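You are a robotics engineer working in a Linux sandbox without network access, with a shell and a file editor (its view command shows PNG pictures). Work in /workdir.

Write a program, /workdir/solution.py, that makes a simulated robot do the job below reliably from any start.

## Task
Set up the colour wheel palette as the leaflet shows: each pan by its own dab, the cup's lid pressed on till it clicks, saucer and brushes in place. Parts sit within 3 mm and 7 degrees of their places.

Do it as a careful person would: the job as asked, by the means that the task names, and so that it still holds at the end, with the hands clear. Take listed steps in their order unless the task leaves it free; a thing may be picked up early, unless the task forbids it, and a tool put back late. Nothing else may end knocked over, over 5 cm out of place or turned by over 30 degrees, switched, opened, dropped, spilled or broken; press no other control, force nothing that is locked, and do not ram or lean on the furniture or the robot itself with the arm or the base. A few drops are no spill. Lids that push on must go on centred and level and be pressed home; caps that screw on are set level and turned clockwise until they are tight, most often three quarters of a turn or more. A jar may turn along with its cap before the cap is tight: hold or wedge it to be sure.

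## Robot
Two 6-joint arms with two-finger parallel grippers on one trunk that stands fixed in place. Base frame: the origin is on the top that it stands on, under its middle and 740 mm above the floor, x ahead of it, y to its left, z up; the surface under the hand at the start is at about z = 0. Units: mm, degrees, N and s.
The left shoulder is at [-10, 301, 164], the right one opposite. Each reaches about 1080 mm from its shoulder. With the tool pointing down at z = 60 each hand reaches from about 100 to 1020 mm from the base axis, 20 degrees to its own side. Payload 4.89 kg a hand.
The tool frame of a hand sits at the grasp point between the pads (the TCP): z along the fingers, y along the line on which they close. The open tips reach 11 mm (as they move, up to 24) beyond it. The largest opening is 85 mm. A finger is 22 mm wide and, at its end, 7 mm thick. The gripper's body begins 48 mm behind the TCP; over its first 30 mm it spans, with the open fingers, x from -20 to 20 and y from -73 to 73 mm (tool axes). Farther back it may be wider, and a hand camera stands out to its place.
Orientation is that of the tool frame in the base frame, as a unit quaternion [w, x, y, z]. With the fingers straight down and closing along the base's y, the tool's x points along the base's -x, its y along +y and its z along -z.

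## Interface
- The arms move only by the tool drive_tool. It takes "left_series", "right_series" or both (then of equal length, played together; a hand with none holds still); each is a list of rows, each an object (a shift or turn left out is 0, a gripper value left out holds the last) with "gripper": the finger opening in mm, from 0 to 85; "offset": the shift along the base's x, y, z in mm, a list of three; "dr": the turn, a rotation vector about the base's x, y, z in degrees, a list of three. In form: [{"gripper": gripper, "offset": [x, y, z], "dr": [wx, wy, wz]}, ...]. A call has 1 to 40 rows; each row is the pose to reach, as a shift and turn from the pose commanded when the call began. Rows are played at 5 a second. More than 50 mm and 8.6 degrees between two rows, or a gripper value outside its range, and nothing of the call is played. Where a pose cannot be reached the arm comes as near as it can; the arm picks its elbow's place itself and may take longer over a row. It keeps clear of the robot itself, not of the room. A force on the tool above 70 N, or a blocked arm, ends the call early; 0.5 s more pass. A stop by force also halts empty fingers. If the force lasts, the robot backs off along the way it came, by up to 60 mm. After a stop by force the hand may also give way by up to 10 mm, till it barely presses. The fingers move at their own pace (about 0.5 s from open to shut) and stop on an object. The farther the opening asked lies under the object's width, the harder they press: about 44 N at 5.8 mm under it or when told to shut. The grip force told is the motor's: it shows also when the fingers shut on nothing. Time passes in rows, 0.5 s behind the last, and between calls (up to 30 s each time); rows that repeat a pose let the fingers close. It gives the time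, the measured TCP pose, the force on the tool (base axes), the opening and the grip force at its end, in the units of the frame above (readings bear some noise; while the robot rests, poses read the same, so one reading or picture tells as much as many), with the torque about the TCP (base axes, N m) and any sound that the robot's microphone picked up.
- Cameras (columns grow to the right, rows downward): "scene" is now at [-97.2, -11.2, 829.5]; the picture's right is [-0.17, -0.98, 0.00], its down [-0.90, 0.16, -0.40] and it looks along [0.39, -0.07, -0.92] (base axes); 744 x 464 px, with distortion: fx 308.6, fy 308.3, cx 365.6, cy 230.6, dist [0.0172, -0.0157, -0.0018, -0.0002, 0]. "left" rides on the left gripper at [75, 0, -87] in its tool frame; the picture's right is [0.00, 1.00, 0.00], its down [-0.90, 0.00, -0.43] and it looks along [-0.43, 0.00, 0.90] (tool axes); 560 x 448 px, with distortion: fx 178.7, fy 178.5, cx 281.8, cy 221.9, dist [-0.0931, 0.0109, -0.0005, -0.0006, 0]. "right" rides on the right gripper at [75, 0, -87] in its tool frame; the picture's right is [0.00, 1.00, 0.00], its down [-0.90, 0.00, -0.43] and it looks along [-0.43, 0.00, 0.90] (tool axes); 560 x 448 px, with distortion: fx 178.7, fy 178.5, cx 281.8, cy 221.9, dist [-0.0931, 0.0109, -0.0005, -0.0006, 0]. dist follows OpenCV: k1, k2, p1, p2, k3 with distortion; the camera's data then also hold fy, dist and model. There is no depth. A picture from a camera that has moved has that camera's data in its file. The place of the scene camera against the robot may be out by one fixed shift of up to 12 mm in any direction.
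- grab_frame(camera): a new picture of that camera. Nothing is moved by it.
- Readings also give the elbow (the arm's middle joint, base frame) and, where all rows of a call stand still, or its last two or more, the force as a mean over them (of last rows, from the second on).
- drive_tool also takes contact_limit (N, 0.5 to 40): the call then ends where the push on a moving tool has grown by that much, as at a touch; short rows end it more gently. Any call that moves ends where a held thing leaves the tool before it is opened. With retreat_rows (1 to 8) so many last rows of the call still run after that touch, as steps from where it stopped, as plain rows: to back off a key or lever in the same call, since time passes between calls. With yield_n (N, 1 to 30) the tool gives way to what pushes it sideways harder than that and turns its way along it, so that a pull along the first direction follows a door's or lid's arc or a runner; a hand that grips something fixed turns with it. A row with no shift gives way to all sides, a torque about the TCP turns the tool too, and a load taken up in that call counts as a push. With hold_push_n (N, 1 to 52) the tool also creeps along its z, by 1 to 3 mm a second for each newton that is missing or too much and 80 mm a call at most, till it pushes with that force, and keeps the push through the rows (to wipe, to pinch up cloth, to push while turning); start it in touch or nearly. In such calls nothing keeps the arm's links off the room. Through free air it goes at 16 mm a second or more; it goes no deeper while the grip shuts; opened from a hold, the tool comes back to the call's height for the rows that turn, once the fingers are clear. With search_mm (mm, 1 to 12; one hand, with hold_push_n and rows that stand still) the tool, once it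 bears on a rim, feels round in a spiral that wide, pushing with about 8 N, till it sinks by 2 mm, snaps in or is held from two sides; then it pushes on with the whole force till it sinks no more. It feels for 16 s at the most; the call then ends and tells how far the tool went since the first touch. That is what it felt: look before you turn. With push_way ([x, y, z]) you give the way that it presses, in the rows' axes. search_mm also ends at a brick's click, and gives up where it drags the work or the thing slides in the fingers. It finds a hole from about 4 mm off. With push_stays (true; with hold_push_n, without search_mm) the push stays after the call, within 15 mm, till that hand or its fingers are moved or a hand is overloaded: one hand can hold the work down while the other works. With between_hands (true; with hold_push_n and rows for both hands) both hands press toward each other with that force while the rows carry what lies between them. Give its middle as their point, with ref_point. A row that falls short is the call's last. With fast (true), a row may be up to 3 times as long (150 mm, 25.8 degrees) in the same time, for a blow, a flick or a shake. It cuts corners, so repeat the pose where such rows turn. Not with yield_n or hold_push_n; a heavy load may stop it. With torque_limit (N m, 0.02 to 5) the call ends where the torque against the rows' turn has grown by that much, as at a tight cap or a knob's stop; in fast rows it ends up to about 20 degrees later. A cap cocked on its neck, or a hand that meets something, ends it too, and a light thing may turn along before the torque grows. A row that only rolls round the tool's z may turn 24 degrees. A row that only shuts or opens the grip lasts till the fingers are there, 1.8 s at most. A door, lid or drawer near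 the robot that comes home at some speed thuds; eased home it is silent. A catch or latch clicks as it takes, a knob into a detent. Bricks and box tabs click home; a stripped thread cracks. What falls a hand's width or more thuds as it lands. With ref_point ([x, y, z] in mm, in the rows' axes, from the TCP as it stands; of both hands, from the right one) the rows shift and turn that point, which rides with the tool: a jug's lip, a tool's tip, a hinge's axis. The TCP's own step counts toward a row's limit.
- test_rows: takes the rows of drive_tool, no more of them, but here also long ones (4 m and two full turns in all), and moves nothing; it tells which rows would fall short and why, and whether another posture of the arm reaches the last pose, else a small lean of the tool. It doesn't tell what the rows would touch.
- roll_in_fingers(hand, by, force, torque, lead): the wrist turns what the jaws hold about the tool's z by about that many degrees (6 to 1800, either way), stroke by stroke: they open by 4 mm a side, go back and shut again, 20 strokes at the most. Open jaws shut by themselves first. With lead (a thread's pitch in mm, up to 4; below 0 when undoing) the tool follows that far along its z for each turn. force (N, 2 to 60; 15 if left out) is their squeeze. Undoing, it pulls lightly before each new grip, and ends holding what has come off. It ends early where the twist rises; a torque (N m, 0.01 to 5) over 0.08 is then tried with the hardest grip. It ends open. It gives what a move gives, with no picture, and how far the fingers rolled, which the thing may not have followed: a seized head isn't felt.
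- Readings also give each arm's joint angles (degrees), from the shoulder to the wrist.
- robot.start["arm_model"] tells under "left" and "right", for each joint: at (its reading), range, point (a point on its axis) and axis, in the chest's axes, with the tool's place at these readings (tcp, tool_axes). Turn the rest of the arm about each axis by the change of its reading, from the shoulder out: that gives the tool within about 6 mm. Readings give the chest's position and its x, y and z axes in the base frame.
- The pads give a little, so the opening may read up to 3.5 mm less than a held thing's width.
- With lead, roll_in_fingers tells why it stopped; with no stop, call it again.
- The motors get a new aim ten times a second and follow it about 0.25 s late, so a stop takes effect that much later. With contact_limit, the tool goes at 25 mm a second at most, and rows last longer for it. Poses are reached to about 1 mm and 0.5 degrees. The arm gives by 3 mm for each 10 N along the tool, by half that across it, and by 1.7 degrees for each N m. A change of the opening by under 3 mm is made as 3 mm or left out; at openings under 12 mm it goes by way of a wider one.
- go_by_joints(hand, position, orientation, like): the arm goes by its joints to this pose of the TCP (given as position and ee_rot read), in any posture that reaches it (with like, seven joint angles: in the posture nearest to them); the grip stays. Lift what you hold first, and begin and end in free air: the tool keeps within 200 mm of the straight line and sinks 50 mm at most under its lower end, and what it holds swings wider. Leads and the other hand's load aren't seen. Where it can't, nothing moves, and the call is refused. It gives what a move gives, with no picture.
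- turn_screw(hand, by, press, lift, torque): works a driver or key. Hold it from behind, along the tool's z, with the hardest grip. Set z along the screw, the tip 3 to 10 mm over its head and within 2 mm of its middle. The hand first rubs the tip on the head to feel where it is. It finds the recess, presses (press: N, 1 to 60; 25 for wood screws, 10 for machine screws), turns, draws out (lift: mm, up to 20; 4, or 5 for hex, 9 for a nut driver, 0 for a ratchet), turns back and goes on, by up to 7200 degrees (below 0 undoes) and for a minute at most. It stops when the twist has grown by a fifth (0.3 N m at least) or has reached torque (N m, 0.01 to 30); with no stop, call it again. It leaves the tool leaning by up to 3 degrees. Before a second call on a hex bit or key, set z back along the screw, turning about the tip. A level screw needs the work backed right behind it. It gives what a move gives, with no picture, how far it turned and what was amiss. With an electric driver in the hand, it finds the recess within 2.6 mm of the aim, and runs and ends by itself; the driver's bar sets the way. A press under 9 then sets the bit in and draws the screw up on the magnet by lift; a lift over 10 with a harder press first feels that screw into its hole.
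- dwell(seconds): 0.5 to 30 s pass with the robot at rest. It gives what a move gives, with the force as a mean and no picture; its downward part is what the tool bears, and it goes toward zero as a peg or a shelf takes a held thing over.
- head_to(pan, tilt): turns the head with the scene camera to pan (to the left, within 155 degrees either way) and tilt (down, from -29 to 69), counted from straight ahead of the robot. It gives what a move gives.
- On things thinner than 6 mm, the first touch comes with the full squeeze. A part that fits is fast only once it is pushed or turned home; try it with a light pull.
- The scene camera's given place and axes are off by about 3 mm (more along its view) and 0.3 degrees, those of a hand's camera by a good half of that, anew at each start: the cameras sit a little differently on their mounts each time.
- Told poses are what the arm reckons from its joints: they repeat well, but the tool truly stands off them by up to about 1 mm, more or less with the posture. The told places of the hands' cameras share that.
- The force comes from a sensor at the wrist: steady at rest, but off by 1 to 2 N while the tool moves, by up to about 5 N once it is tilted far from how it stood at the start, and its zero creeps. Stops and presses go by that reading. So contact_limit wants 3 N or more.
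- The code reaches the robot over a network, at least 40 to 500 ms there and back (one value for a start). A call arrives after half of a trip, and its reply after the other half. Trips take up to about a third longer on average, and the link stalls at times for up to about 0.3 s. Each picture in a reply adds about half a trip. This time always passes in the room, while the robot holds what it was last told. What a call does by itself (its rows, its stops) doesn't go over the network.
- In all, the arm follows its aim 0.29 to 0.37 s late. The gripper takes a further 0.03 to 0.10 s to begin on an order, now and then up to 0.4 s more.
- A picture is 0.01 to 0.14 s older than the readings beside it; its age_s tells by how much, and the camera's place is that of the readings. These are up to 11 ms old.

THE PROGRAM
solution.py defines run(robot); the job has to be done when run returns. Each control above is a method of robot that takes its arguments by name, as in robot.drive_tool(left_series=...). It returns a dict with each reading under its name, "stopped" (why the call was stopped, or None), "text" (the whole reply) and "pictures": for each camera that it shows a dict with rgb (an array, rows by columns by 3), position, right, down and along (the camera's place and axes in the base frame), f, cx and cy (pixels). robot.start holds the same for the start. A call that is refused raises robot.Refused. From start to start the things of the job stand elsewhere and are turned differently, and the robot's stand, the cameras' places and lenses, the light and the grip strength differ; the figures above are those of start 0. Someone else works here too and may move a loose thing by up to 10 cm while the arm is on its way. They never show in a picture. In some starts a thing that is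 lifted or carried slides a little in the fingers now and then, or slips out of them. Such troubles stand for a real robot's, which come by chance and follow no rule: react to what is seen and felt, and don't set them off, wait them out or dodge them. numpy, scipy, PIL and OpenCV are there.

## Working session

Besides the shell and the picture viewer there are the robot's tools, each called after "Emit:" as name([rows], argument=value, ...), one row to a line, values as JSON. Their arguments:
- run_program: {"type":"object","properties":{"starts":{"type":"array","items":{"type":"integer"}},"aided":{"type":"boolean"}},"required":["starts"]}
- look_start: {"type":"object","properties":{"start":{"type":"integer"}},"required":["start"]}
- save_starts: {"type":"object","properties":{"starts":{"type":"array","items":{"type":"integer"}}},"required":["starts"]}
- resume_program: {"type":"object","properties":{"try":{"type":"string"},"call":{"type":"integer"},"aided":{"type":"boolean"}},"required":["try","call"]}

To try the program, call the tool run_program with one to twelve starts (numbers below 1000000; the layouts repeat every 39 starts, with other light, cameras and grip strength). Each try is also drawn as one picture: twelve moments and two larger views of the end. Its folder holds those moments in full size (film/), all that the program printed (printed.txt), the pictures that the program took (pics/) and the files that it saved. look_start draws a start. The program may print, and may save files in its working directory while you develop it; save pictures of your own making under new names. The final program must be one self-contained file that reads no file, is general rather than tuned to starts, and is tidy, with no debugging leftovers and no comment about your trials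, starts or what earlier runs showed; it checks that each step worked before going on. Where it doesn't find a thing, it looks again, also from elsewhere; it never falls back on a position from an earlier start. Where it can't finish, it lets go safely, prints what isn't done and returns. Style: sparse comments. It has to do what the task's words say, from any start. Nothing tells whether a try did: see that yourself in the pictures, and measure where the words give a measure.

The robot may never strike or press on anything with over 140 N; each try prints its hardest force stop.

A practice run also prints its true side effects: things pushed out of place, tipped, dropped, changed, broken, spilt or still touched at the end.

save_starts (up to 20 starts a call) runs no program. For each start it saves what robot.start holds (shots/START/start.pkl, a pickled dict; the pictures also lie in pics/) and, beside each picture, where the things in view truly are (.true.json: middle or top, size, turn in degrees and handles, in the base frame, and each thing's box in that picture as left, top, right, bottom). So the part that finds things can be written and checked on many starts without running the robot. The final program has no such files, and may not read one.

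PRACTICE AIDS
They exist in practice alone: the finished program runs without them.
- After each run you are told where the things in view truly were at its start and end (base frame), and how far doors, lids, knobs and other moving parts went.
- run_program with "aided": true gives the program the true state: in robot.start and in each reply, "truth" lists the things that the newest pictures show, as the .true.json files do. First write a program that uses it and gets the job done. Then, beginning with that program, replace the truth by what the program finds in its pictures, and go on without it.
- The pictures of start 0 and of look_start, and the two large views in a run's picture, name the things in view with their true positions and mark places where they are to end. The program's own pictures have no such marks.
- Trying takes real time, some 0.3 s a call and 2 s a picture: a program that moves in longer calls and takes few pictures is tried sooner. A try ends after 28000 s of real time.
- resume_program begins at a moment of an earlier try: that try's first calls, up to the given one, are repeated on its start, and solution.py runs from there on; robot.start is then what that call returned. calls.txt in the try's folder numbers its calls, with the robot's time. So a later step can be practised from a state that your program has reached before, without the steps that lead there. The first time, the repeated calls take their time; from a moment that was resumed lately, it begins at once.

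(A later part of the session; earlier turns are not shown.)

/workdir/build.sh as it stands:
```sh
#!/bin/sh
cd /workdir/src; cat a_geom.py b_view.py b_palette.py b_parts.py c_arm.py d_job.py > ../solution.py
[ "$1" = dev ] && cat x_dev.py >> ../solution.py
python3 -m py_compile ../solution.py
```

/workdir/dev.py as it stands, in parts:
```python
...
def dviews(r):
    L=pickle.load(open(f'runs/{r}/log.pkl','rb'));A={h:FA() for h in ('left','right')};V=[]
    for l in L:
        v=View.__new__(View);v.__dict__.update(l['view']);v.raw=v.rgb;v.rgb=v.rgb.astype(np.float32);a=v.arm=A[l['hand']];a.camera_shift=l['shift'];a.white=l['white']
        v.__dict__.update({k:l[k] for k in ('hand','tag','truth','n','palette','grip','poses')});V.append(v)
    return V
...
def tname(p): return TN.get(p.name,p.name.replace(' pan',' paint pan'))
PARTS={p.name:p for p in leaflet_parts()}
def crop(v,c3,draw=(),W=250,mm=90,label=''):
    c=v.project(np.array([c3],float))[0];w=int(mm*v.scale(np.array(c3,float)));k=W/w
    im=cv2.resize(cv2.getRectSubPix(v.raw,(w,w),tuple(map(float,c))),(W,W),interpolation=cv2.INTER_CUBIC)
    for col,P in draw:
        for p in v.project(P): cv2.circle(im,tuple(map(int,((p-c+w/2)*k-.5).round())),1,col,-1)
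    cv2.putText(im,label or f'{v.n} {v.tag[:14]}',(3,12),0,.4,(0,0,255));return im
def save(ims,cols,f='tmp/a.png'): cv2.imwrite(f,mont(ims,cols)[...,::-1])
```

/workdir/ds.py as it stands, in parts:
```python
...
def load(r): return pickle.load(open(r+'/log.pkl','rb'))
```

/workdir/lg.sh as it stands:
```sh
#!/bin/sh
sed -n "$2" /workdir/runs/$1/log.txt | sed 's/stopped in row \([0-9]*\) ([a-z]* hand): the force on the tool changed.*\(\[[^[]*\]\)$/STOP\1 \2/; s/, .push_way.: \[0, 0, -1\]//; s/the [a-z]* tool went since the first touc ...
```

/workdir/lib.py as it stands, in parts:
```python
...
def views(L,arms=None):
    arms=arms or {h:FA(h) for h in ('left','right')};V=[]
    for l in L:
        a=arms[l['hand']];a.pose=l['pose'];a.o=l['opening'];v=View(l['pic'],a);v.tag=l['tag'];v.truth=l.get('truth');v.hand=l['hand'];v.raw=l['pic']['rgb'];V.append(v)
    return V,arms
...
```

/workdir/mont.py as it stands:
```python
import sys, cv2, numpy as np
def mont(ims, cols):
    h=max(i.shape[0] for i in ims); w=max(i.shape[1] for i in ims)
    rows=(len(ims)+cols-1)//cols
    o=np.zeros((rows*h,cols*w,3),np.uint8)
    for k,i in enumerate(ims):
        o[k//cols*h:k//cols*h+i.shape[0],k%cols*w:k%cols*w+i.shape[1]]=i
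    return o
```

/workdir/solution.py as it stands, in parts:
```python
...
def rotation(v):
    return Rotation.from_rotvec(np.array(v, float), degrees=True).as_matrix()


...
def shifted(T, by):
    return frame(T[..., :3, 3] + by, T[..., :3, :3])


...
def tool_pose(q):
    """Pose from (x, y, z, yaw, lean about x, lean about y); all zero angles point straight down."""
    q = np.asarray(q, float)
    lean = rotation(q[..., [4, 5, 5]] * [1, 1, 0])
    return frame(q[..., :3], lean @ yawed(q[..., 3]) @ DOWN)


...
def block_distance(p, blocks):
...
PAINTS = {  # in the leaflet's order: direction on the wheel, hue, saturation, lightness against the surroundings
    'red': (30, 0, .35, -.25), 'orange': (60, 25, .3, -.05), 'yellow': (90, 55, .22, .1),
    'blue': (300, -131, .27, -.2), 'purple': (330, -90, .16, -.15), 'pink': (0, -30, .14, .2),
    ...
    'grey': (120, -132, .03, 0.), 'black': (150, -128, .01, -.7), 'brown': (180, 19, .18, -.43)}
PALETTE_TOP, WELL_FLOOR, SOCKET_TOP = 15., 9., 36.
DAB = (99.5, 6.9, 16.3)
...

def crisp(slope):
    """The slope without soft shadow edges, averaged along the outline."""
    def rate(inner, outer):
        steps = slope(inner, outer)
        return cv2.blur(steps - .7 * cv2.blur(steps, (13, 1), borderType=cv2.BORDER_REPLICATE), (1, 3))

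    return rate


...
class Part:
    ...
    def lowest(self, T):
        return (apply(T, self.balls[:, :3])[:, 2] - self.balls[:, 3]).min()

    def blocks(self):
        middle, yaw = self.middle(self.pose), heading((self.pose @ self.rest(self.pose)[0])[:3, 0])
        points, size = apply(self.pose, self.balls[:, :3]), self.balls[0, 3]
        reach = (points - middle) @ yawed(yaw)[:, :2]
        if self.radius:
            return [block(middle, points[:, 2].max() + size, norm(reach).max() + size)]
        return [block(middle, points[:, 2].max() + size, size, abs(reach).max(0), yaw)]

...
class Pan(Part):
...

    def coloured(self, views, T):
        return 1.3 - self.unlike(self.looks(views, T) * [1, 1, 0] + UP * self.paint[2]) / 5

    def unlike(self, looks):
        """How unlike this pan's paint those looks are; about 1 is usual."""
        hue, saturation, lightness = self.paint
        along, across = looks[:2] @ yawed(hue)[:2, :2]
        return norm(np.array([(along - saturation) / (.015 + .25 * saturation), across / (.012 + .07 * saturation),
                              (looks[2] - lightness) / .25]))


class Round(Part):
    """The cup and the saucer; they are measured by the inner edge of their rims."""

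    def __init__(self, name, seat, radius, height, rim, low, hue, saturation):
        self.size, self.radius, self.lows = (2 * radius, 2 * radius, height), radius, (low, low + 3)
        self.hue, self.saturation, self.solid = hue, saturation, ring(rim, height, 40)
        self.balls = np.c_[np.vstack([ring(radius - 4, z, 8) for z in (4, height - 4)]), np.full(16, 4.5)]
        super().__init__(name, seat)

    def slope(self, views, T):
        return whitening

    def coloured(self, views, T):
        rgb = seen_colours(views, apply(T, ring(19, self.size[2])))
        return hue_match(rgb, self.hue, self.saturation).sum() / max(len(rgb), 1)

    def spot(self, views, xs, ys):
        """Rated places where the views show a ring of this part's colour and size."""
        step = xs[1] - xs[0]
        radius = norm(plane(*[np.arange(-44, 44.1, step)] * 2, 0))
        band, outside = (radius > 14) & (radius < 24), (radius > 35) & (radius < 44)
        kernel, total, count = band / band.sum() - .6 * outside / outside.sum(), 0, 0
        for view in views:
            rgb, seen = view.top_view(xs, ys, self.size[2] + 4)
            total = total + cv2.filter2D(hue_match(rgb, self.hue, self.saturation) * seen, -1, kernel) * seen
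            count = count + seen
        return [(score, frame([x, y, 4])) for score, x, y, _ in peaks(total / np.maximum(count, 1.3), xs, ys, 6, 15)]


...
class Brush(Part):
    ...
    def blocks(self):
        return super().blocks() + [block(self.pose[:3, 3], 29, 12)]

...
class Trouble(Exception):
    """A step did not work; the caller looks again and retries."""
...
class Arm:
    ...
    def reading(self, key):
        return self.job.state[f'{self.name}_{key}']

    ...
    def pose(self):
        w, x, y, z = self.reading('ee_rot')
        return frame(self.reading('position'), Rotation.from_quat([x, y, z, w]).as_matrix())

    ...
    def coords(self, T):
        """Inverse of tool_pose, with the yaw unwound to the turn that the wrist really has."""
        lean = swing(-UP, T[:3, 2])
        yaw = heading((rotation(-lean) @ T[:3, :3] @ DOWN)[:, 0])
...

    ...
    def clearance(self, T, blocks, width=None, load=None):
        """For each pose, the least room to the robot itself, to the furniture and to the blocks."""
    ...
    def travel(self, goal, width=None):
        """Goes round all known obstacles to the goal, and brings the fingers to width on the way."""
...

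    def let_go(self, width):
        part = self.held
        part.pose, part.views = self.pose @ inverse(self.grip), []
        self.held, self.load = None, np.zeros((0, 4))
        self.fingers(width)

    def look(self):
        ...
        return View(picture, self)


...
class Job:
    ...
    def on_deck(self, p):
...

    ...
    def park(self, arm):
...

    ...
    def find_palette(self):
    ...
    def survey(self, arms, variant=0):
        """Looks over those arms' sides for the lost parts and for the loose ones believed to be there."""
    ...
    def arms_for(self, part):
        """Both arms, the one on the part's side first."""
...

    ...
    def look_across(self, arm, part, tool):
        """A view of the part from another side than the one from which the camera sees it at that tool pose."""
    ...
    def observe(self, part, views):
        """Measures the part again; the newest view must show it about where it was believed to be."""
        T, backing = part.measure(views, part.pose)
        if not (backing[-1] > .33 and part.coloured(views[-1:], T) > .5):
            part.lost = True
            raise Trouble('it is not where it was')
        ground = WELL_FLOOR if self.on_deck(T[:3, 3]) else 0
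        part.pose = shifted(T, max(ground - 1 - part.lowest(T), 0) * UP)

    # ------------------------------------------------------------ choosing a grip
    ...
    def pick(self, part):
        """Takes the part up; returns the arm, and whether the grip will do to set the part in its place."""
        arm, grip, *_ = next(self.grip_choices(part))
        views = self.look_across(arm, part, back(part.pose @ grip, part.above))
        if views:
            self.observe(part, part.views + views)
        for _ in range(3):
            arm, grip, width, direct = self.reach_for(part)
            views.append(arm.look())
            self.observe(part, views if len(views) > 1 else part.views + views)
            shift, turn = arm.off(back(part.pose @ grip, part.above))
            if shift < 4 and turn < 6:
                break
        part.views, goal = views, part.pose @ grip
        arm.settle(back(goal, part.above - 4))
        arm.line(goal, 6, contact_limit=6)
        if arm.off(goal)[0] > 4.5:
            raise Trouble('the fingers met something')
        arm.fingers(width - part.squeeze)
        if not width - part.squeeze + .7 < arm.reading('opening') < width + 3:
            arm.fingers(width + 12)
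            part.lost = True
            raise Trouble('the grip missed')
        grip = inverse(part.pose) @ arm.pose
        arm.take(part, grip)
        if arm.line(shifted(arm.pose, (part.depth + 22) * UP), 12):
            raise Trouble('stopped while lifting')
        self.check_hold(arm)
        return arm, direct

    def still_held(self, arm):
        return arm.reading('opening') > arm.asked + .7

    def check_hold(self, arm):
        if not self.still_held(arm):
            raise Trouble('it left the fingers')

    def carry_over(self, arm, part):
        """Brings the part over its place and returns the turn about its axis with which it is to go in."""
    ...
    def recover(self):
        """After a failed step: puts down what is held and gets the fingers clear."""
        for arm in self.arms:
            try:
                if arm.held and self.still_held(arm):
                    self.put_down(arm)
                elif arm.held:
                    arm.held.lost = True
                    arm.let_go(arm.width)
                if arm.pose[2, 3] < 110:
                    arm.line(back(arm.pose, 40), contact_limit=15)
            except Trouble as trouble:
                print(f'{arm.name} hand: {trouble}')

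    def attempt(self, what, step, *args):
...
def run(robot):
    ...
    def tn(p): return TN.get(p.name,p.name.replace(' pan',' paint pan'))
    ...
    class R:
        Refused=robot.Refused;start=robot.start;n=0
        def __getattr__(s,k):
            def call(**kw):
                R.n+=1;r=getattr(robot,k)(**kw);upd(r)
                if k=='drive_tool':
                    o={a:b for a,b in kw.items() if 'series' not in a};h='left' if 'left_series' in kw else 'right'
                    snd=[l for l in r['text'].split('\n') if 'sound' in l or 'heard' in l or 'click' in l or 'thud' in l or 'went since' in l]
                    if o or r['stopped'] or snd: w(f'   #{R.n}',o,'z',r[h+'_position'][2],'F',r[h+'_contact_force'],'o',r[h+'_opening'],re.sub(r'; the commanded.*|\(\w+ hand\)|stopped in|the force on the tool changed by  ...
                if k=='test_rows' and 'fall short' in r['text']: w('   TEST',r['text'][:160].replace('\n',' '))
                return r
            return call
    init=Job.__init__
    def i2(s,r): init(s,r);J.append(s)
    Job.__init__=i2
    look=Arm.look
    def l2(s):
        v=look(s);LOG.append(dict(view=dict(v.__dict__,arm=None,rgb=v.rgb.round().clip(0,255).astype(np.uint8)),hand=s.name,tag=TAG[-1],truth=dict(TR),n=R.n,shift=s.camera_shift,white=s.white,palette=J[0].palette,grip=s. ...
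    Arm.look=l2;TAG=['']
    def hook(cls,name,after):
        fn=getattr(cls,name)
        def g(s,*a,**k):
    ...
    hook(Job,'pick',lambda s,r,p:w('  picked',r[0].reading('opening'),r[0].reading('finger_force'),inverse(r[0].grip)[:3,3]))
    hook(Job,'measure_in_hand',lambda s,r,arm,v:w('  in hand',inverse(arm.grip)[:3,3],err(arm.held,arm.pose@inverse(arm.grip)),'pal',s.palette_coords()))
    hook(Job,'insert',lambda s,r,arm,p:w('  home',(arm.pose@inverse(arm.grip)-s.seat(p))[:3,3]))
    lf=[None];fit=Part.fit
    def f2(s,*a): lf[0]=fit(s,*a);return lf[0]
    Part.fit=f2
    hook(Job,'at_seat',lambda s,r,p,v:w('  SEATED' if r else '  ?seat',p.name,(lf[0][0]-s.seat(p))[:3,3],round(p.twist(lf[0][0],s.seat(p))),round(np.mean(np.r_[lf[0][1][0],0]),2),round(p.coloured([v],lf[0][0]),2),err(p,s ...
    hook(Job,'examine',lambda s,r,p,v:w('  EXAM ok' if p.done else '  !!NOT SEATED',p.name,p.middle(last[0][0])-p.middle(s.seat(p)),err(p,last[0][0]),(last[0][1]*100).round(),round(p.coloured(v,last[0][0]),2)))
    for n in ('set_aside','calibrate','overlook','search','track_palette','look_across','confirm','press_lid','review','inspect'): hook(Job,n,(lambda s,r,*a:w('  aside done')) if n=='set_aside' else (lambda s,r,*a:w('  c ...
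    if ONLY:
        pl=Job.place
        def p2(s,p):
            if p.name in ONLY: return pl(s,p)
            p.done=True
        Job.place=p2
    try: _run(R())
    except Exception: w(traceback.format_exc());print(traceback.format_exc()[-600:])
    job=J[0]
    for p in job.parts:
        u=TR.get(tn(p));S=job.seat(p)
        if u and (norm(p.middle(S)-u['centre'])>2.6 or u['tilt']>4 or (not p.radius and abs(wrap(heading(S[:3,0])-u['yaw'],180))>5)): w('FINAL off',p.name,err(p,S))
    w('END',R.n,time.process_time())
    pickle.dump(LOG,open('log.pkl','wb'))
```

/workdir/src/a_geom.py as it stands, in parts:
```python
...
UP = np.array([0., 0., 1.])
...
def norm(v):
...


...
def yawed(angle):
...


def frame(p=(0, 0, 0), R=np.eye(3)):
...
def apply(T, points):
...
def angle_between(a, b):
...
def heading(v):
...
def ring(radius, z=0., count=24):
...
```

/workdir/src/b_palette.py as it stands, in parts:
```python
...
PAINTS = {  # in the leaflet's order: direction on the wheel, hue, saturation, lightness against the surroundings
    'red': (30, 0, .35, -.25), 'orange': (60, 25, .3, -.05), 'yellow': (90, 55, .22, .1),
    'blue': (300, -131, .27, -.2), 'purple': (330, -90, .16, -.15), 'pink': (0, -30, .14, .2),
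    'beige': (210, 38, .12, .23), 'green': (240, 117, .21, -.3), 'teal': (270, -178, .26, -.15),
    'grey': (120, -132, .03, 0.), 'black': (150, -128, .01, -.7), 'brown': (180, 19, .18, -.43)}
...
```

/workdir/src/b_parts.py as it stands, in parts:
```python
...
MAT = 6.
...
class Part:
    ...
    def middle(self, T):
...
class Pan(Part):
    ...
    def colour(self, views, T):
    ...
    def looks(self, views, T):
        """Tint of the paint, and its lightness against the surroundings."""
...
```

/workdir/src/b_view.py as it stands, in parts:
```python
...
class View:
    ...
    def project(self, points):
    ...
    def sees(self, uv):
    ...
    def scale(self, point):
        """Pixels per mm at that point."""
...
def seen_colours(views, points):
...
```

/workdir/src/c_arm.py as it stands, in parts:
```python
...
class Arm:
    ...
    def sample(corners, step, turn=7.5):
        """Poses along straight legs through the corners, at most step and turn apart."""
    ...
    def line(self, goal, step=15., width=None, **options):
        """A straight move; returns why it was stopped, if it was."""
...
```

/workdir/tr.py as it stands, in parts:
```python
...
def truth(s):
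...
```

```bash
cd /workdir && n=$(grep -n "observe brown pan it is not" runs/015_start29/log.txt | head -1 | cut -d: -f1); ./lg.sh 015_start29 "$n,$((n+9))p" 150; cat > t2.py <<'EOF'
from dev import *
V=dviews('015_start29')
W=[v for v in V if v.n>470 and v.sees(v.project(np.array([[312,33,23.]])))[0] and v.scale(np.array([312,33,23.]))>.8]
ims=[crop(v,(312,33,20),mm=130,W=330) for v in W[:3]+W[-8:-5]]
print(W[-1].truth['brown paint pan'])
save(ims,3)
EOF
python3 t2.py
```

```text
 702.5 !! observe brown pan it is not where it was
 702.5    #473 {'contact_limit': 15} z 121.7 F [-0.1, 0.5, -1.0] o 41.2
 712.5 survey [299.  -39.3 -94.9] [array([ 0.8,  0.2, -0.8]), array([-2.4,  1.2, -0.9])] lost [] 
      brown pan [ 437.2 -484.6    6.9] t0 err [-8.8  5.4 -1.1] y-0 truetilt 180
 719.4   obs [ 439.4 -486.6   10.5] t0 err [-6.6  3.4  2.5] y-0 truetilt 180 b [58. 56. 60.] c 0.87
 723.6 reach #486 brown pan right [ 434.6 -484.4   32.7  -25.1  -10.6  -22.7] slant 65 34.0 False
 723.6   obs [ 445.2 -489.4   11.8] t43 err [-0.8  0.6  3.8] y-0 truetilt 180 b [49. 70.] c 0.76
 726.0 reach #490 brown pan right [ 435.7 -485.    32.   -25.2   -5.5  -12.1] slant 120 34.0 False
 726.0   obs [ 448.6 -491.2   10.5] t0 err [ 2.6 -1.2  2.5] y-0 truetilt 180 b [58. 53. 38.] c 0.73
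 728.3 reach #494 brown pan right [ 443.8 -488.9   32.7  -25.1  -10.6  -22.6] slant 65 34.0 False
{'name': 'brown paint pan', 'centre': [312.0, 33.0, 23.0], 'size': [34.0, 22.0, 16.0], 'yaw': 68.0, 'tilt': 155, 'foot_top_z': [8.0, 38.0]}
```

View /workdir/tmp/a.png

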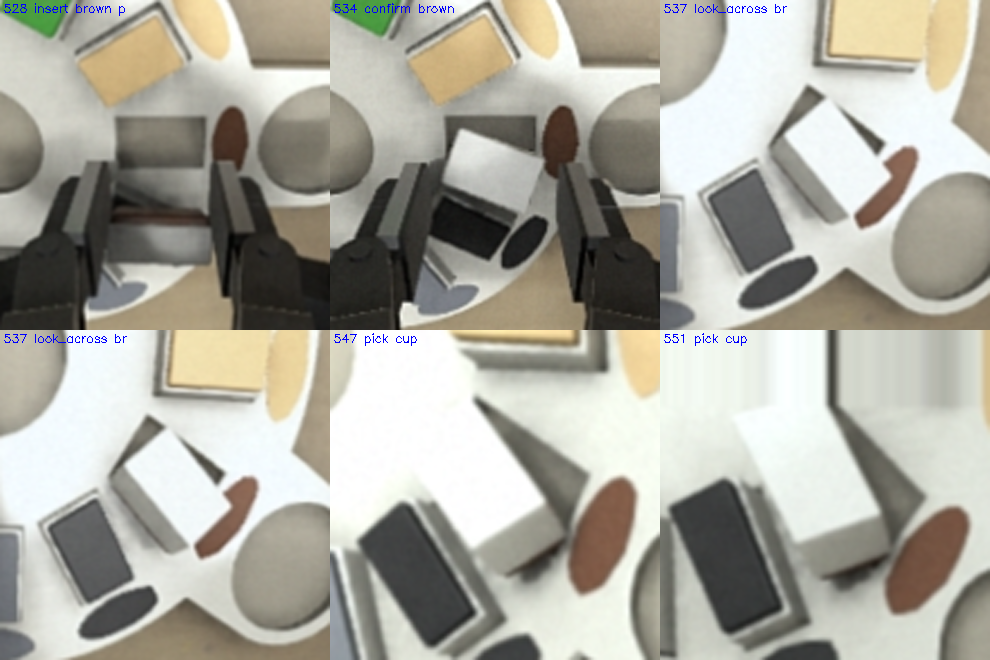

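```bash
cd /workdir && cat > t_colstat.py <<'EOF'
from dev import *
rows=[]
for r in sorted(glob.glob('runs/015_*'))+sorted(glob.glob('runs/012_*')):
    V=dviews(r[5:])
    for v in V:
        if v.palette is None or v.n<20: continue
        for name,p in PARTS.items():
            if not isinstance(p,Pan): continue
            u=v.truth.get(tname(p))
            if not u: continue
            c=np.array(u['centre']);S=v.palette@p.seat
            items=[]
            if u['tilt']<4 and c[2]<20 and not (v.grip is not None and name in v.tag): items.append(('seated' if c[2]>16 else 'loose',frame(c-8*UP,yawed(u['yaw']))))
            if u['tilt']>170: items.append(('white',frame(c-8*UP,yawed(u['yaw']))))
            if norm(c-p.middle(S))>45 and v.grip is None: items.append(('well',S))
            for kind,T in items:
                m=apply(T,15*UP);d=norm(m-v.origin)
                if d>340 or angle_between(v.origin-m,UP)>42 or not v.sample(apply(T,p.solid))[1].all(): continue
                col=p.colour([v],T);around=seen_colours([v],ring(30)+p.middle(T)*[1,1,0]+UP*MAT).mean(1)
                rows.append((r[9:],v.n,name,kind,d,*p.looks([v],T),col.mean(),np.percentile(np.r_[around,100],80),col.max()))
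pickle.dump(rows,open('tmp/col.pkl','wb'))
import matplotlib;matplotlib.use('Agg');import matplotlib.pyplot as plt
f,ax=plt.subplots(1,2,figsize=(15,7.5))
C={'beige':'tan','teal':'teal','yellow':'gold'}
for kinds,mk in ((('loose',),'.'),(('seated',),'x'),(('well',),'+'),(('white',),'*')):
    for name in PAINTS:
        R=np.array([x[5:] for x in rows if x[2]==name+' pan' and x[3] in kinds])
        if not len(R): continue
        c='lime' if kinds[0]=='well' else 'magenta' if kinds[0]=='white' else C.get(name,name)
        ax[0].scatter(R[:,0],R[:,1],c=c,marker=mk,s=12,linewidths=.5)
        if name in('beige','grey','black','brown') or kinds[0] in('well','white'): ax[1].scatter(R[:,:2]@yawed(38)[:2,0],R[:,2],c=c,marker=mk,s=12,linewidths=.5)
ax[0].grid();ax[1].grid();plt.tight_layout();plt.savefig('tmp/a.png',dpi=75)
print(len(rows))
EOF
python3 t_colstat.py
```

```text
Traceback (most recent call last):
  File "/workdir/t_colstat.py", line 22, in <module>
    import matplotlib;matplotlib.use('Agg');import matplotlib.pyplot as plt
    ^^^^^^^^^^^^^^^^^
ModuleNotFoundError: No module named 'matplotlib'
```

View /workdir/tmp/a.png

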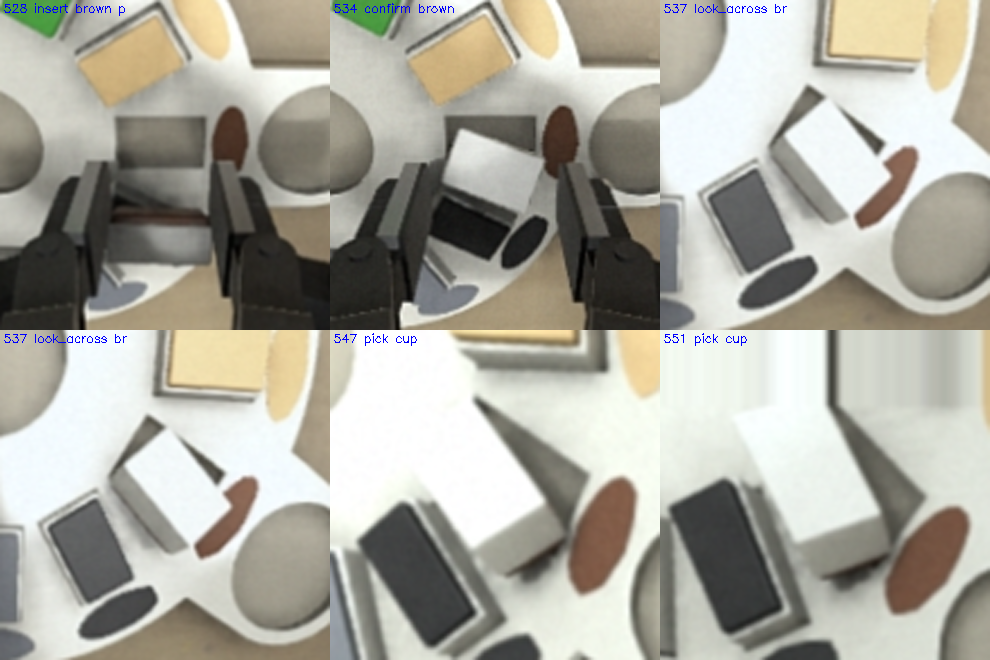

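```bash
cd /workdir && sed -i '/^import matplotlib/,$d' t_colstat.py && cat > t_colplot.py <<'EOF'
from dev import *
rows=pickle.load(open('tmp/col.pkl','rb'))
C=dict(red=(255,0,0),orange=(255,140,0),yellow=(200,200,0),blue=(0,0,255),purple=(150,0,200),pink=(255,130,180),beige=(200,160,100),green=(0,140,0),teal=(0,170,170),grey=(130,130,160),black=(0,0,0),brown=(120,50,20))
im=np.full((620,1240,3),255,np.uint8)
for k in range(-4,6):
    for o in (0,):
        cv2.line(im,(270+k*70,0),(270+k*70,620),(220,220,220) if k else (150,150,150));cv2.line(im,(0,300+k*70),(620,300+k*70),(220,220,220) if k else (150,150,150))
for k in range(-2,6): cv2.line(im,(800+k*90,0),(800+k*90,620),(220,220,220) if k else (150,150,150))
for k in range(-3,4): cv2.line(im,(620,250+k*100),(1240,250+k*100),(220,220,220) if k else (150,150,150))
for x in rows:
    n=x[2][:-4];c=(0,255,0) if x[3]=='well' else (255,0,255) if x[3]=='white' else C[n];t=np.array(x[5:7])
    pts=[(270+t[0]*700,300-t[1]*700)]
    if n in('beige','grey','black','brown') or x[3] in('well','white'): pts.append((800+t@yawed(38)[:2,0]*1800,250-x[7]*200))
    for p in pts:
        p=tuple(map(int,p))
        cv2.drawMarker(im,p,c,cv2.MARKER_TILTED_CROSS,4) if x[3]=='seated' else cv2.circle(im,p,1,c,-1)
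cv2.imwrite('tmp/a.png',im[...,::-1])
EOF
python3 t_colplot.py
```

```text
(no output)
```

View /workdir/tmp/a.png

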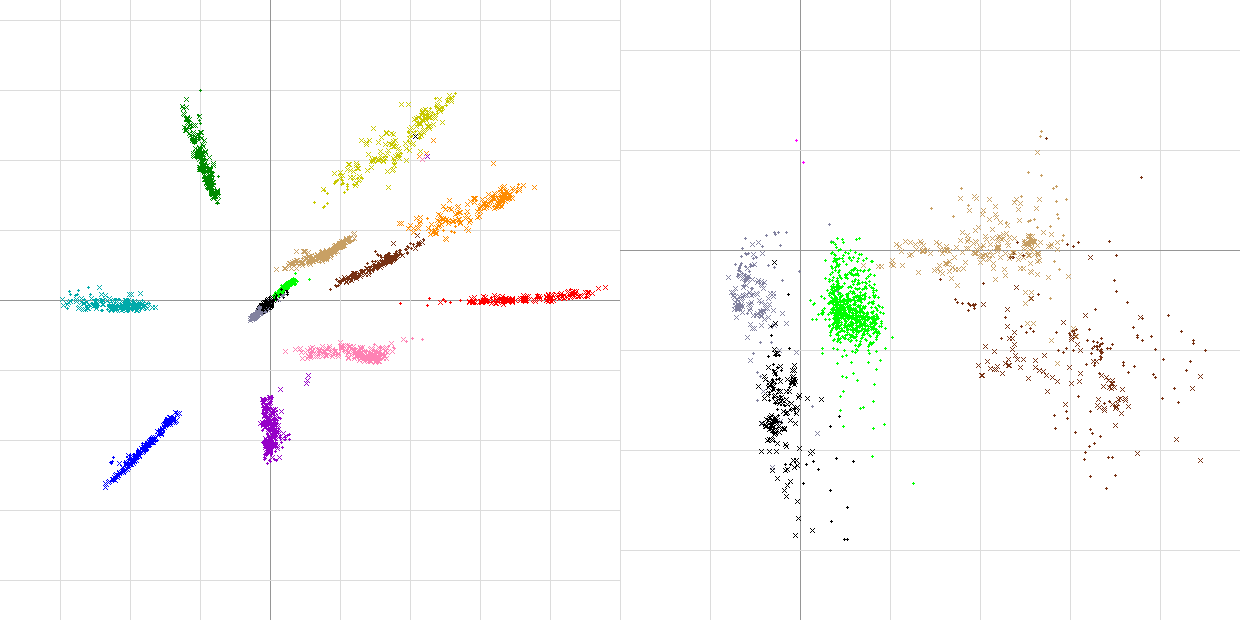

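```bash
cd /workdir && cat > t_colfit.py <<'EOF'
from dev import *
rows=pickle.load(open('tmp/col.pkl','rb'))
def unl(L,paint,ls):
    hue,sat,li=paint
    al,ac=(L[:,:2]@yawed(hue)[:2,:2]).T
    return norm(np.c_[(al-sat)/(.012+.25*np.clip(al,0,sat)),ac/(.01+.07*sat),(L[:,2]-li)/ls])
W=np.array([x[5:8] for x in rows if x[3]=='well']);Wh=np.array([x[5:8] for x in rows if x[3]=='white'])
allp={n:np.array([x[5:8] for x in rows if x[2]==n+' pan' and x[3] in('loose','seated')]) for n in PAINTS}
for n in PAINTS:
    L=allp[n];lo=np.array([x[5:8] for x in rows if x[2]==n+' pan' and x[3]=='loose']);se=np.array([x[5:8] for x in rows if x[2]==n+' pan' and x[3]=='seated'])
    m=np.median(L,0);paint=(round(heading(m)),round(norm(m[:2])*.95,3),round((np.median(lo[:,2])+np.median(se[:,2]))/2,2))
    u=unl(L,paint,.35)
    oth=min((np.percentile(unl(allp[k],paint,.35),5),k) for k in PAINTS if k!=n)
    print(n,PAINTS[n][1:],paint,'light loose/seated',np.percentile(lo[:,2],[3,50,97]),np.median(se[:,2]).round(2),'true',np.percentile(u,[50,95,99]).round(1),'well',np.percentile(unl(W,paint,.35),[1,10]).round(1),'white',unl(Wh,paint,.35).min().round(1),round(oth[0],1),oth[1])
EOF
python3 t_colfit.py | sed 's/np.float64//g'
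```

```text
red (0, 0.35, -0.25) (0, np.float32(0.346), np.float32(-0.33)) light loose/seated [-0.57 -0.21 -0.04] -0.45 true [0.6 1.5 1.9] well [14.8 15.9] white 27.8 3.3 orange
orange (25, 0.3, -0.05) (24, np.float32(0.312), np.float32(-0.15)) light loose/seated [-0.52 -0.07  0.12] -0.23 true [0.7 1.4 3.2] well [11.8 12.6] white 24.9 2.0 brown
yellow (55, 0.22, 0.1) (50, np.float32(0.287), np.float32(0.0)) light loose/seated [-0.23  0.09  0.18] -0.08 true [0.9 2.  2.8] well [10.5 11.4] white 23.0 3.2 orange
blue (-131, 0.27, -0.2) (-130, np.float32(0.264), np.float32(-0.29)) light loose/seated [-0.75 -0.2  -0.1 ] -0.39 true [0.6 1.3 2.1] well [23.  23.5] white 21.0 4.6 purple
purple (-90, 0.16, -0.15) (-90, np.float32(0.18), np.float32(-0.33)) light loose/seated [-0.95 -0.28 -0.09] -0.37 true [0.7 1.8 2.8] well [15.7 16. ] white 14.4 4.3 pink
pink (-30, 0.14, 0.2) (-30, np.float32(0.145), np.float32(0.08)) light loose/seated [-0.48  0.17  0.27] -0.01 true [0.8 2.8 3.4] well [8.  8.6] white 11.7 4.5 brown
beige (38, 0.12, 0.23) (39, np.float32(0.106), np.float32(0.09)) light loose/seated [-0.13  0.17  0.57] 0.0 true [0.7 2.1 2.8] well [2.9 3.2] white 8.4 2.8 brown
green (117, 0.21, -0.3) (116, np.float32(0.204), np.float32(-0.37)) light loose/seated [-0.74 -0.3  -0.1 ] -0.45 true [0.6 1.7 2.2] well [13.  13.7] white 17.2 7.2 yellow
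teal (-178, 0.26, -0.15) (-178, np.float32(0.203), np.float32(-0.22)) light loose/seated [-0.85 -0.15  0.06] -0.28 true [0.5 1.7 2.2] well [17.6 18.2] white 16.7 6.9 blue
grey (-132, 0.03, 0.0) (-131, np.float32(0.026), np.float32(-0.18)) light loose/seated [-0.68 -0.09  0.09] -0.27 true [0.5 2.1 3.6] well [3.2 3.7] white 2.8 1.3 black
black (-128, 0.01, -0.7) (-127, np.float32(0.011), np.float32(-0.77)) light loose/seated [-1.38 -0.71 -0.42] -0.83 true [0.6 2.4 3.8] well [2.3 2.8] white 3.6 1.0 grey
brown (19, 0.18, -0.43) (19, np.float32(0.161), np.float32(-0.54)) light loose/seated [-1.04 -0.47  0.04] -0.62 true [0.8 1.8 2.5] well [5.3 5.8] white 13.1 2.2 orange
```

```bash
cd /workdir && cat > ed.py <<'EOF'
C,D,P,PA,V,G,X=['src/'+f+'.py' for f in ('c_arm','d_job','b_parts','b_palette','b_view','a_geom','x_dev')]
def sub(f,a,b):
    s=open(f).read();assert s.count(a)==1,(f,s.count(a),a);open(f,'w').write(s.replace(a,b))
def between(f,a,b,new):
    s=open(f).read();i=s.index(a);j=s.index(b,i+1) if b else len(s);open(f,'w').write(s[:i]+new+s[j:])
EOF
python3 - <<'EOF'
from ed import *
between(PA,"    'red': (30","PALETTE_TOP, WELL","""    'red': (30, 0, .35, -.3), 'orange': (60, 24, .31, -.12), 'yellow': (90, 51, .27, .03),
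    'blue': (300, -130, .26, -.27), 'purple': (330, -90, .175, -.27), 'pink': (0, -30, .14, .12),
    'beige': (210, 39, .106, .13), 'green': (240, 116, .205, -.35), 'teal': (270, -178, .21, -.2),
    'grey': (120, -131, .026, -.12), 'black': (150, -127, .01, -.77), 'brown': (180, 19, .165, -.5)}
EMPTY_WELL, BARE_WHITE = (38, .028, -.3), (0, 0., .35)
""")
between(P,"    def coloured(self, views, T):\n        return 1.3","class Round",'''    def coloured(self, views, T):
        return 1.3 - self.unlike(self.looks(views, T), .45) / 5

    def unlike(self, looks, spread=.27):
        """How unlike this pan's paint those looks are; about 1 is usual."""
        own = mismatch(looks, self.paint, spread)
        return own + 3 * (min(mismatch(looks, EMPTY_WELL, .17), mismatch(looks, BARE_WHITE, .25)) + 1 < own)


''')
sub(P,"def crisp(slope):",'''def mismatch(looks, paint, spread):
    hue, saturation, lightness = paint
    along, across = looks[:2] @ yawed(hue)[:2, :2]
    return norm(np.array([(along - saturation) / (.012 + .25 * np.clip(along, 0, saturation)),
                          across / (.01 + .07 * saturation), (looks[2] - lightness) / spread]))


def crisp(slope):''')
sub(D,"""    def still_held(self, arm):
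        return arm.reading('opening') > arm.asked + .7

    def check_hold(self, arm):
        if not self.still_held(arm):
            raise Trouble('it left the fingers')

""","")
s=open(D).read().replace("self.check_hold(arm)","arm.check_hold()").replace("arm.held and self.still_held(arm)","arm.holds()");open(D,'w').write(s)
sub(C,"    def let_go(",'''    def holds(self):
        return self.held is not None and self.reading('opening') > (self.asked + self.width) / 2

    def check_hold(self):
        if not self.holds():
            raise Trouble('it slipped out of the fingers')

    def let_go(''')
sub(D,"""        if not (backing[-1] > .33 and part.coloured(views[-1:], T) > .5):
            part.lost = True
            raise Trouble('it is not where it was')
        ground = WELL_FLOOR if self.on_deck(T[:3, 3]) else 0
        part.pose = shifted(T, max(ground - 1 - part.lowest(T), 0) * UP)
""","""        sunk = (WELL_FLOOR if self.on_deck(T[:3, 3]) else 0) - 1 - part.lowest(T)
        if not (backing[-1] > .33 and part.coloured(views[-1:], T) > .5 and sunk < 6):
            part.lost = True
            raise Trouble('it is not where it was')
        part.pose = shifted(T, max(sunk, 0) * UP)
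""")
EOF
cat > src/x_drop.py <<'EOF'


_work=Job.work
def dropwork(s):
    rng=np.random.default_rng(int(abs(s.robot.start['left_position'][1])*10))
    s.find_palette();s.survey(s.arms)
    dropped=[]
    for part in s.parts[14:]+s.parts[12:14]+s.parts[:12]:
        def step():
            if part.lost: return
            arm,_=s.pick(part)
            for _ in range(20):
                deck=rng.random()<.25
                xy=s.palette[:2,3]+rng.uniform(-90,90,2) if deck else [rng.uniform(230,430),s.middle_y+arm.side*rng.uniform(130,460)]
                z=arm.pose[2,3]+rng.uniform(0,70)
                q=np.r_[xy,z,arm.coords(arm.pose)[3]+rng.uniform(-40,40),0,0];T=tool_pose(q)@frame(R=rotation([0,rng.uniform(-25,70)*(rng.random()<.8),0]))
                if block_distance(np.r_[xy,0],s.blocks(deck=False))<30 or any(norm(np.array(xy)-d)<60 for d in dropped): continue
                if arm.clearance(T,s.blocks())[0]<8: continue
                try: arm.travel(T);break
                except NoWay: continue
            arm.let_go(arm.width+25);part.pose=None;part.done=True;dropped.append(np.array(xy))
            arm.line(shifted(arm.pose,40*UP))
        s.attempt(part.name,step)
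    for variant in range(2):
        for arm in s.arms: s.attempt('o',s.overlook,arm,variant)
    s.park(s.arms[1]);s.attempt('c',s.circle_palette,s.arms[0])
    TR=s.robot.TR
    for part in s.parts:
        u=TR.get(s.robot.tn(part))
        if u: part.pose=frame(np.array(u['centre'])-UP*min(part.size[2],40)/2,yawed(u['yaw']))
    for part in s.parts[15:]:
        if part.pose is not None and TR[s.robot.tn(part)]['tilt']>40: part.pose=part.pose@frame(20*UP,rotation([0,90,0]))@frame(-70*UP)
    for part in sorted([p for p in s.parts if p.pose is not None],key=lambda p:p.pose[1,3]):
        def step():
            arm=s.arms_for(part)[0];s.park(arm.other)
            s.look_across(arm,part,arm.pose)
            for yaw in (0,45,-45,90,-90):
                T=tool_pose([*(part.middle(part.pose)*[1,1,0]+UP*62),arm.coords(arm.pose)[3]+yaw+40,0,0])
                if arm.clearance(T,s.blocks(),46)[0]<6: continue
                try: arm.travel(T,46.);s.confirm_look(arm,part);break
                except NoWay: continue
        if TR[s.robot.tn(part)]['tilt']>8: s.attempt(part.name,step)
    print({k[:5]:v['tilt'] for k,v in TR.items()})
Job.confirm_look=lambda s,arm,part:arm.look()
Job.work=dropwork
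EOF
python3 - <<'EOF'
from ed import *
sub(X,"Refused=robot.Refused;start=robot.start;n=0","Refused=robot.Refused;start=robot.start;n=0")
sub(X,"    init=Job.__init__\n","    R.TR=TR;R.tn=staticmethod(tn)\n    init=Job.__init__\n")
sub(X,"'review','inspect')","'review','inspect')+(('confirm_look','circle_palette') if hasattr(Job,'confirm_look') else ())")
sub(X,"        if u and (norm","        if not hasattr(Job,'confirm_look') and u and (norm")
EOF
./build.sh dev && cat src/x_drop.py >> solution.py && python3 -m py_compile solution.py && sed -i 's/^            print(f.{what}: {trouble}.)/            print(f"{what}: {str(trouble)[:30]}")/' solution.py
```

```text
(no output)
```

Emit:
run_program(starts=[2,5,11,13], aided=true)

```text
start 2: the program ran to its end; ended at 561 s after 404 calls; force stops 0; side effects: none; picture: runs/016_start2/film.png
truly, at the start (base frame, mm): colour wheel palette middle [301.0, -118.0, 18.0], turned -80.0 degrees; blue paint pan middle [177.0, 299.0, 8.0], turned 53.0 degrees; orange paint pan middle [217.0, 180.0, 14.0], turned 2.0 degrees; black paint pan middle [217.0, 112.0, 14.0], turned 12.0 degrees; green paint pan middle [281.0, 280.0, 14.0], turned 158.0 degrees; pink paint pan middle [323.0, 226.0, 14.0], turned -51.0 degrees; grey paint pan middle [317.0, 99.0, 14.0], turned 122.0 degrees; red paint pan middle [189.0, -347.0, 14.0], turned -158.0 degrees; teal paint pan middle [217.0, -420.0, 14.0], turned -12.0 degrees; brown paint pan middle [218.0, -508.0, 14.0], turned -50.0 degrees; yellow paint pan middle [267.0, -344.0, 14.0], turned 132.0 degrees; purple paint pan middle [272.0, -456.0, 14.0], turned -98.0 degrees; beige paint pan middle [340.0, -538.0, 11.0], turned 15.0 degrees; wash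 brush middle [362.0, -432.0, 76.0], turned -90.0 degrees; quill brush middle [362.0, -494.0, 76.0], turned -90.0 degrees; water cup middle [397.0, 131.0, 28.0], turned 28.0 degrees
truly, at the end (base frame, mm): colour wheel palette middle [301.0, -118.0, 18.0], turned -80.0 degrees; blue paint pan middle [300.0, 7.0, 23.0], turned 72.0 degrees; orange paint pan middle [259.0, -82.0, 23.0], turned 10.0 degrees; black paint pan middle [350.0, 221.0, 14.0], turned -4.0 degrees; green paint pan middle [260.0, 167.0, 14.0], turned 122.0 degrees; pink paint pan middle [436.0, 171.0, 8.0], turned -72.0 degrees; grey paint pan middle [317.0, 99.0, 14.0], turned 122.0 degrees; red paint pan middle [370.0, -67.0, 23.0], turned 163.0 degrees; teal paint pan middle [334.0, -337.0, 14.0], turned 13.0 degrees; brown paint pan middle [218.0, -508.0, 14.0], turned -50.0 degrees; yellow paint pan middle [321.0, -198.0, 22.0], turned -169.0 degrees; purple paint pan middle [240.0, -473.0, 14.0], turned -91.0 degrees; wash brush middle [311.0, -430.0, 13.0], turned -117.0 degrees; quill brush middle [285.0, -566.0, 9.0], turned -28.0 degrees; water cup middle [427.0, 51.0, 22.0], turned 20.0 degrees; glazed saucer middle [389.0, -302.0, 13.0], turned -118.0 degrees
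purple pan: it is not where it was
grey pan: the fingers met something
brown pan: the fingers met something
{'colou': 0, 'blue ': 0, 'orang': 0, 'black': 0, 'green': 0, 'pink ': 0, 'grey ': 0, 'red p': 0, 'teal ': 0, 'brown': 0, 'yello': 19, 'purpl': 0, 'beige': 90, 'wash ': 89, 'quill': 94, 'water': 0, 'glaze': 10, 'splas': 8, 'palet': 0, 'pan b': 0, 'brush': 0}
Not done: purple pan, grey pan, brown pan

start 5: the program ran to its end; ended at 526 s after 439 calls; force stops 0; side effects: none; picture: runs/016_start5/film.png
truly, at the start (base frame, mm): colour wheel palette middle [316.0, -18.0, 18.0], turned -91.0 degrees; blue paint pan middle [212.0, 390.0, 13.0], turned -41.0 degrees; orange paint pan middle [178.0, 252.0, 13.0], turned -25.0 degrees; black paint pan middle [237.0, 224.0, 14.0], turned 158.0 degrees; green paint pan middle [259.0, 330.0, 14.0], turned -54.0 degrees; pink paint pan middle [287.0, 280.0, 14.0], turned -1.0 degrees; grey paint pan middle [287.0, 212.0, 14.0], turned 4.0 degrees; red paint pan middle [197.0, -213.0, 8.0], turned -142.0 degrees; teal paint pan middle [214.0, -342.0, 14.0], turned -16.0 degrees; brown paint pan middle [233.0, -414.0, 14.0], turned 89.0 degrees; yellow paint pan middle [272.0, -295.0, 14.0], turned 79.0 degrees; purple paint pan middle [316.0, -343.0, 14.0], turned -36.0 degrees; beige paint pan middle [280.0, -415.0, 14.0], turned 7.0 degrees; wash brush middle [358.0, -364.0, 76.0], turned -94.0 degrees; quill brush middle [354.0, -426.0, 76.0], turned -94.0 degrees; water cup middle [379.0, 196.0, 28.0], turned 5.0 degrees
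truly, at the end (base frame, mm): colour wheel palette middle [316.0, -18.0, 18.0], turned -91.0 degrees; blue paint pan middle [253.0, -72.0, 22.0], turned -82.0 degrees; orange paint pan middle [412.0, 170.0, 11.0], turned -101.0 degrees; black paint pan middle [362.0, 259.0, 14.0], turned -179.0 degrees; green paint pan middle [318.0, 111.0, 20.0], turned -52.0 degrees; pink paint pan middle [329.0, 323.0, 14.0], turned 20.0 degrees; grey paint pan middle [300.0, -91.0, 23.0], turned 37.0 degrees; red paint pan middle [354.0, -63.0, 26.0], turned -165.0 degrees; teal paint pan middle [417.0, -277.0, 12.0], turned 13.0 degrees; brown paint pan middle [289.0, -357.0, 14.0], turned 68.0 degrees; yellow paint pan middle [289.0, -289.0, 14.0], turned 77.0 degrees; purple paint pan middle [271.0, 53.0, 23.0], turned -63.0 degrees; beige paint pan middle [234.0, -267.0, 14.0], turned -5.0 degrees; wash brush middle [411.0, -368.0, 11.0], turned 133.0 degrees; quill brush middle [281.0, -530.0, 6.0], turned -4.0 degrees; glazed saucer middle [222.0, -107.0, 19.0], turned -38.0 degrees
{'colou': 0, 'blue ': 17, 'orang': 18, 'black': 0, 'green': 18, 'pink ': 0, 'grey ': 0, 'red p': 90, 'teal ': 12, 'brown': 0, 'yello': 0, 'purpl': 0, 'beige': 0, 'wash ': 93, 'quill': 90, 'water': 90, 'glaze': 30, 'splas': 0}
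Everything is in its place.

start 11: the program ran to its end; ended at 567 s after 455 calls; force stops 0; side effects: none; picture: runs/016_start11/film.png
truly, at the start (base frame, mm): colour wheel palette middle [318.0, -109.0, 18.0], turned -89.0 degrees; blue paint pan middle [207.0, 282.0, 14.0], turned 152.0 degrees; orange paint pan middle [215.0, 186.0, 14.0], turned 2.0 degrees; black paint pan middle [229.0, 102.0, 14.0], turned -67.0 degrees; green paint pan middle [266.0, 231.0, 14.0], turned 162.0 degrees; pink paint pan middle [285.0, 186.0, 14.0], turned -1.0 degrees; grey paint pan middle [285.0, 118.0, 14.0], turned 4.0 degrees; red paint pan middle [246.0, -305.0, 11.0], turned 170.0 degrees; teal paint pan middle [211.0, -449.0, 14.0], turned 112.0 degrees; brown paint pan middle [173.0, -509.0, 12.0], turned -14.0 degrees; yellow paint pan middle [287.0, -352.0, 14.0], turned -8.0 degrees; purple paint pan middle [301.0, -405.0, 14.0], turned -144.0 degrees; beige paint pan middle [326.0, -510.0, 14.0], turned -113.0 degrees; wash brush middle [362.0, -432.0, 76.0], turned -90.0 degrees; quill brush middle [362.0, -494.0, 76.0], turned -90.0 degrees; water cup middle [395.0, 170.0, 28.0], turned 46.0 degrees
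truly, at the end (base frame, mm): colour wheel palette middle [318.0, -109.0, 18.0], turned -89.0 degrees; blue paint pan middle [513.0, 62.0, 8.0], turned 0.0 degrees; orange paint pan middle [363.0, -187.0, 23.0], turned -5.0 degrees; black paint pan middle [228.0, -174.0, 23.0], turned -103.0 degrees; green paint pan middle [405.0, -80.0, 23.0], turned -174.0 degrees; pink paint pan middle [411.0, 230.0, 12.0], turned -38.0 degrees; grey paint pan middle [276.0, 308.0, 11.0], turned 31.0 degrees; red paint pan middle [389.0, -580.0, 8.0], turned 97.0 degrees; teal paint pan middle [333.0, -444.0, 14.0], turned 147.0 degrees; brown paint pan middle [329.0, -207.0, 23.0], turned 81.0 degrees; yellow paint pan middle [426.0, -353.0, 11.0], turned -9.0 degrees; purple paint pan middle [406.0, -310.0, 12.0], turned -42.0 degrees; beige paint pan middle [283.0, -377.0, 14.0], turned -92.0 degrees; wash brush middle [147.0, -866.0, 7.0], turned -149.0 degrees; quill brush middle [320.0, -294.0, 29.0], turned -123.0 degrees; water cup middle [210.0, -41.0, 22.0], turned 46.0 degrees
{'colou': 0, 'blue ': 180, 'orang': 0, 'black': 0, 'green': 0, 'pink ': 13, 'grey ': 19, 'red p': 0, 'teal ': 0, 'brown': 180, 'yello': 90, 'purpl': 153, 'beige': 0, 'wash ': 89, 'quill': 75, 'water': 0, 'glaze': 0, 'splas': 12}
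Everything is in its place.

start 13: the program ran to its end; ended at 8 s after 4 calls; force stops 1, the hardest at 82 N; side effects: wheel leaflet is still touched; picture: runs/016_start13/film.png
truly, at the start (base frame, mm): colour wheel palette middle [309.0, -22.0, 18.0], turned -95.0 degrees; orange paint pan middle [187.0, 299.0, 14.0], turned -69.0 degrees; black paint pan middle [221.0, 213.0, 14.0], turned 13.0 degrees; green paint pan middle [298.0, 367.0, 14.0], turned 112.0 degrees; pink paint pan middle [290.0, 282.0, 14.0], turned 0.0 degrees; grey paint pan middle [294.0, 184.0, 14.0], turned -19.0 degrees; red paint pan middle [234.0, -246.0, 14.0], turned -139.0 degrees; teal paint pan middle [233.0, -308.0, 14.0], turned -10.0 degrees; brown paint pan middle [226.0, -398.0, 14.0], turned 130.0 degrees; yellow paint pan middle [287.0, -252.0, 14.0], turned -8.0 degrees; purple paint pan middle [307.0, -343.0, 14.0], turned -122.0 degrees; beige paint pan middle [334.0, -438.0, 12.0], turned 130.0 degrees; wash brush middle [362.0, -332.0, 76.0], turned -90.0 degrees; quill brush middle [362.0, -394.0, 76.0], turned -90.0 degrees; water cup middle [366.0, 215.0, 28.0], turned -89.0 degrees; glazed saucer middle [349.0, -280.0, 15.0], turned 96.0 degrees
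truly, at the end (base frame, mm): colour wheel palette middle [309.0, -22.0, 18.0], turned -95.0 degrees; blue paint pan middle [188.0, 397.0, 11.0], turned -154.0 degrees; orange paint pan middle [187.0, 299.0, 14.0], turned -69.0 degrees; black paint pan middle [221.0, 213.0, 14.0], turned 13.0 degrees; green paint pan middle [298.0, 367.0, 14.0], turned 112.0 degrees; pink paint pan middle [290.0, 282.0, 14.0], turned 0.0 degrees; grey paint pan middle [294.0, 184.0, 14.0], turned -19.0 degrees; red paint pan middle [234.0, -246.0, 14.0], turned -139.0 degrees; teal paint pan middle [233.0, -308.0, 14.0], turned -10.0 degrees; brown paint pan middle [226.0, -398.0, 14.0], turned 130.0 degrees; yellow paint pan middle [287.0, -252.0, 14.0], turned -8.0 degrees; purple paint pan middle [307.0, -343.0, 14.0], turned -122.0 degrees; beige paint pan middle [334.0, -438.0, 12.0], turned 130.0 degrees; wash brush middle [362.0, -332.0, 76.0], turned -90.0 degrees; quill brush middle [362.0, -394.0, 76.0], turned -90.0 degrees; water cup middle [366.0, 215.0, 28.0], turned -89.0 degrees
stopped: stopped on the way: stopped in
Not done: red pan, orange pan, yellow pan, blue pan, purple pan, pink pan, beige pan, green pan, teal pan, grey pan, black pan, brown pan, cup, lid, saucer, quill brush, wash brush
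```

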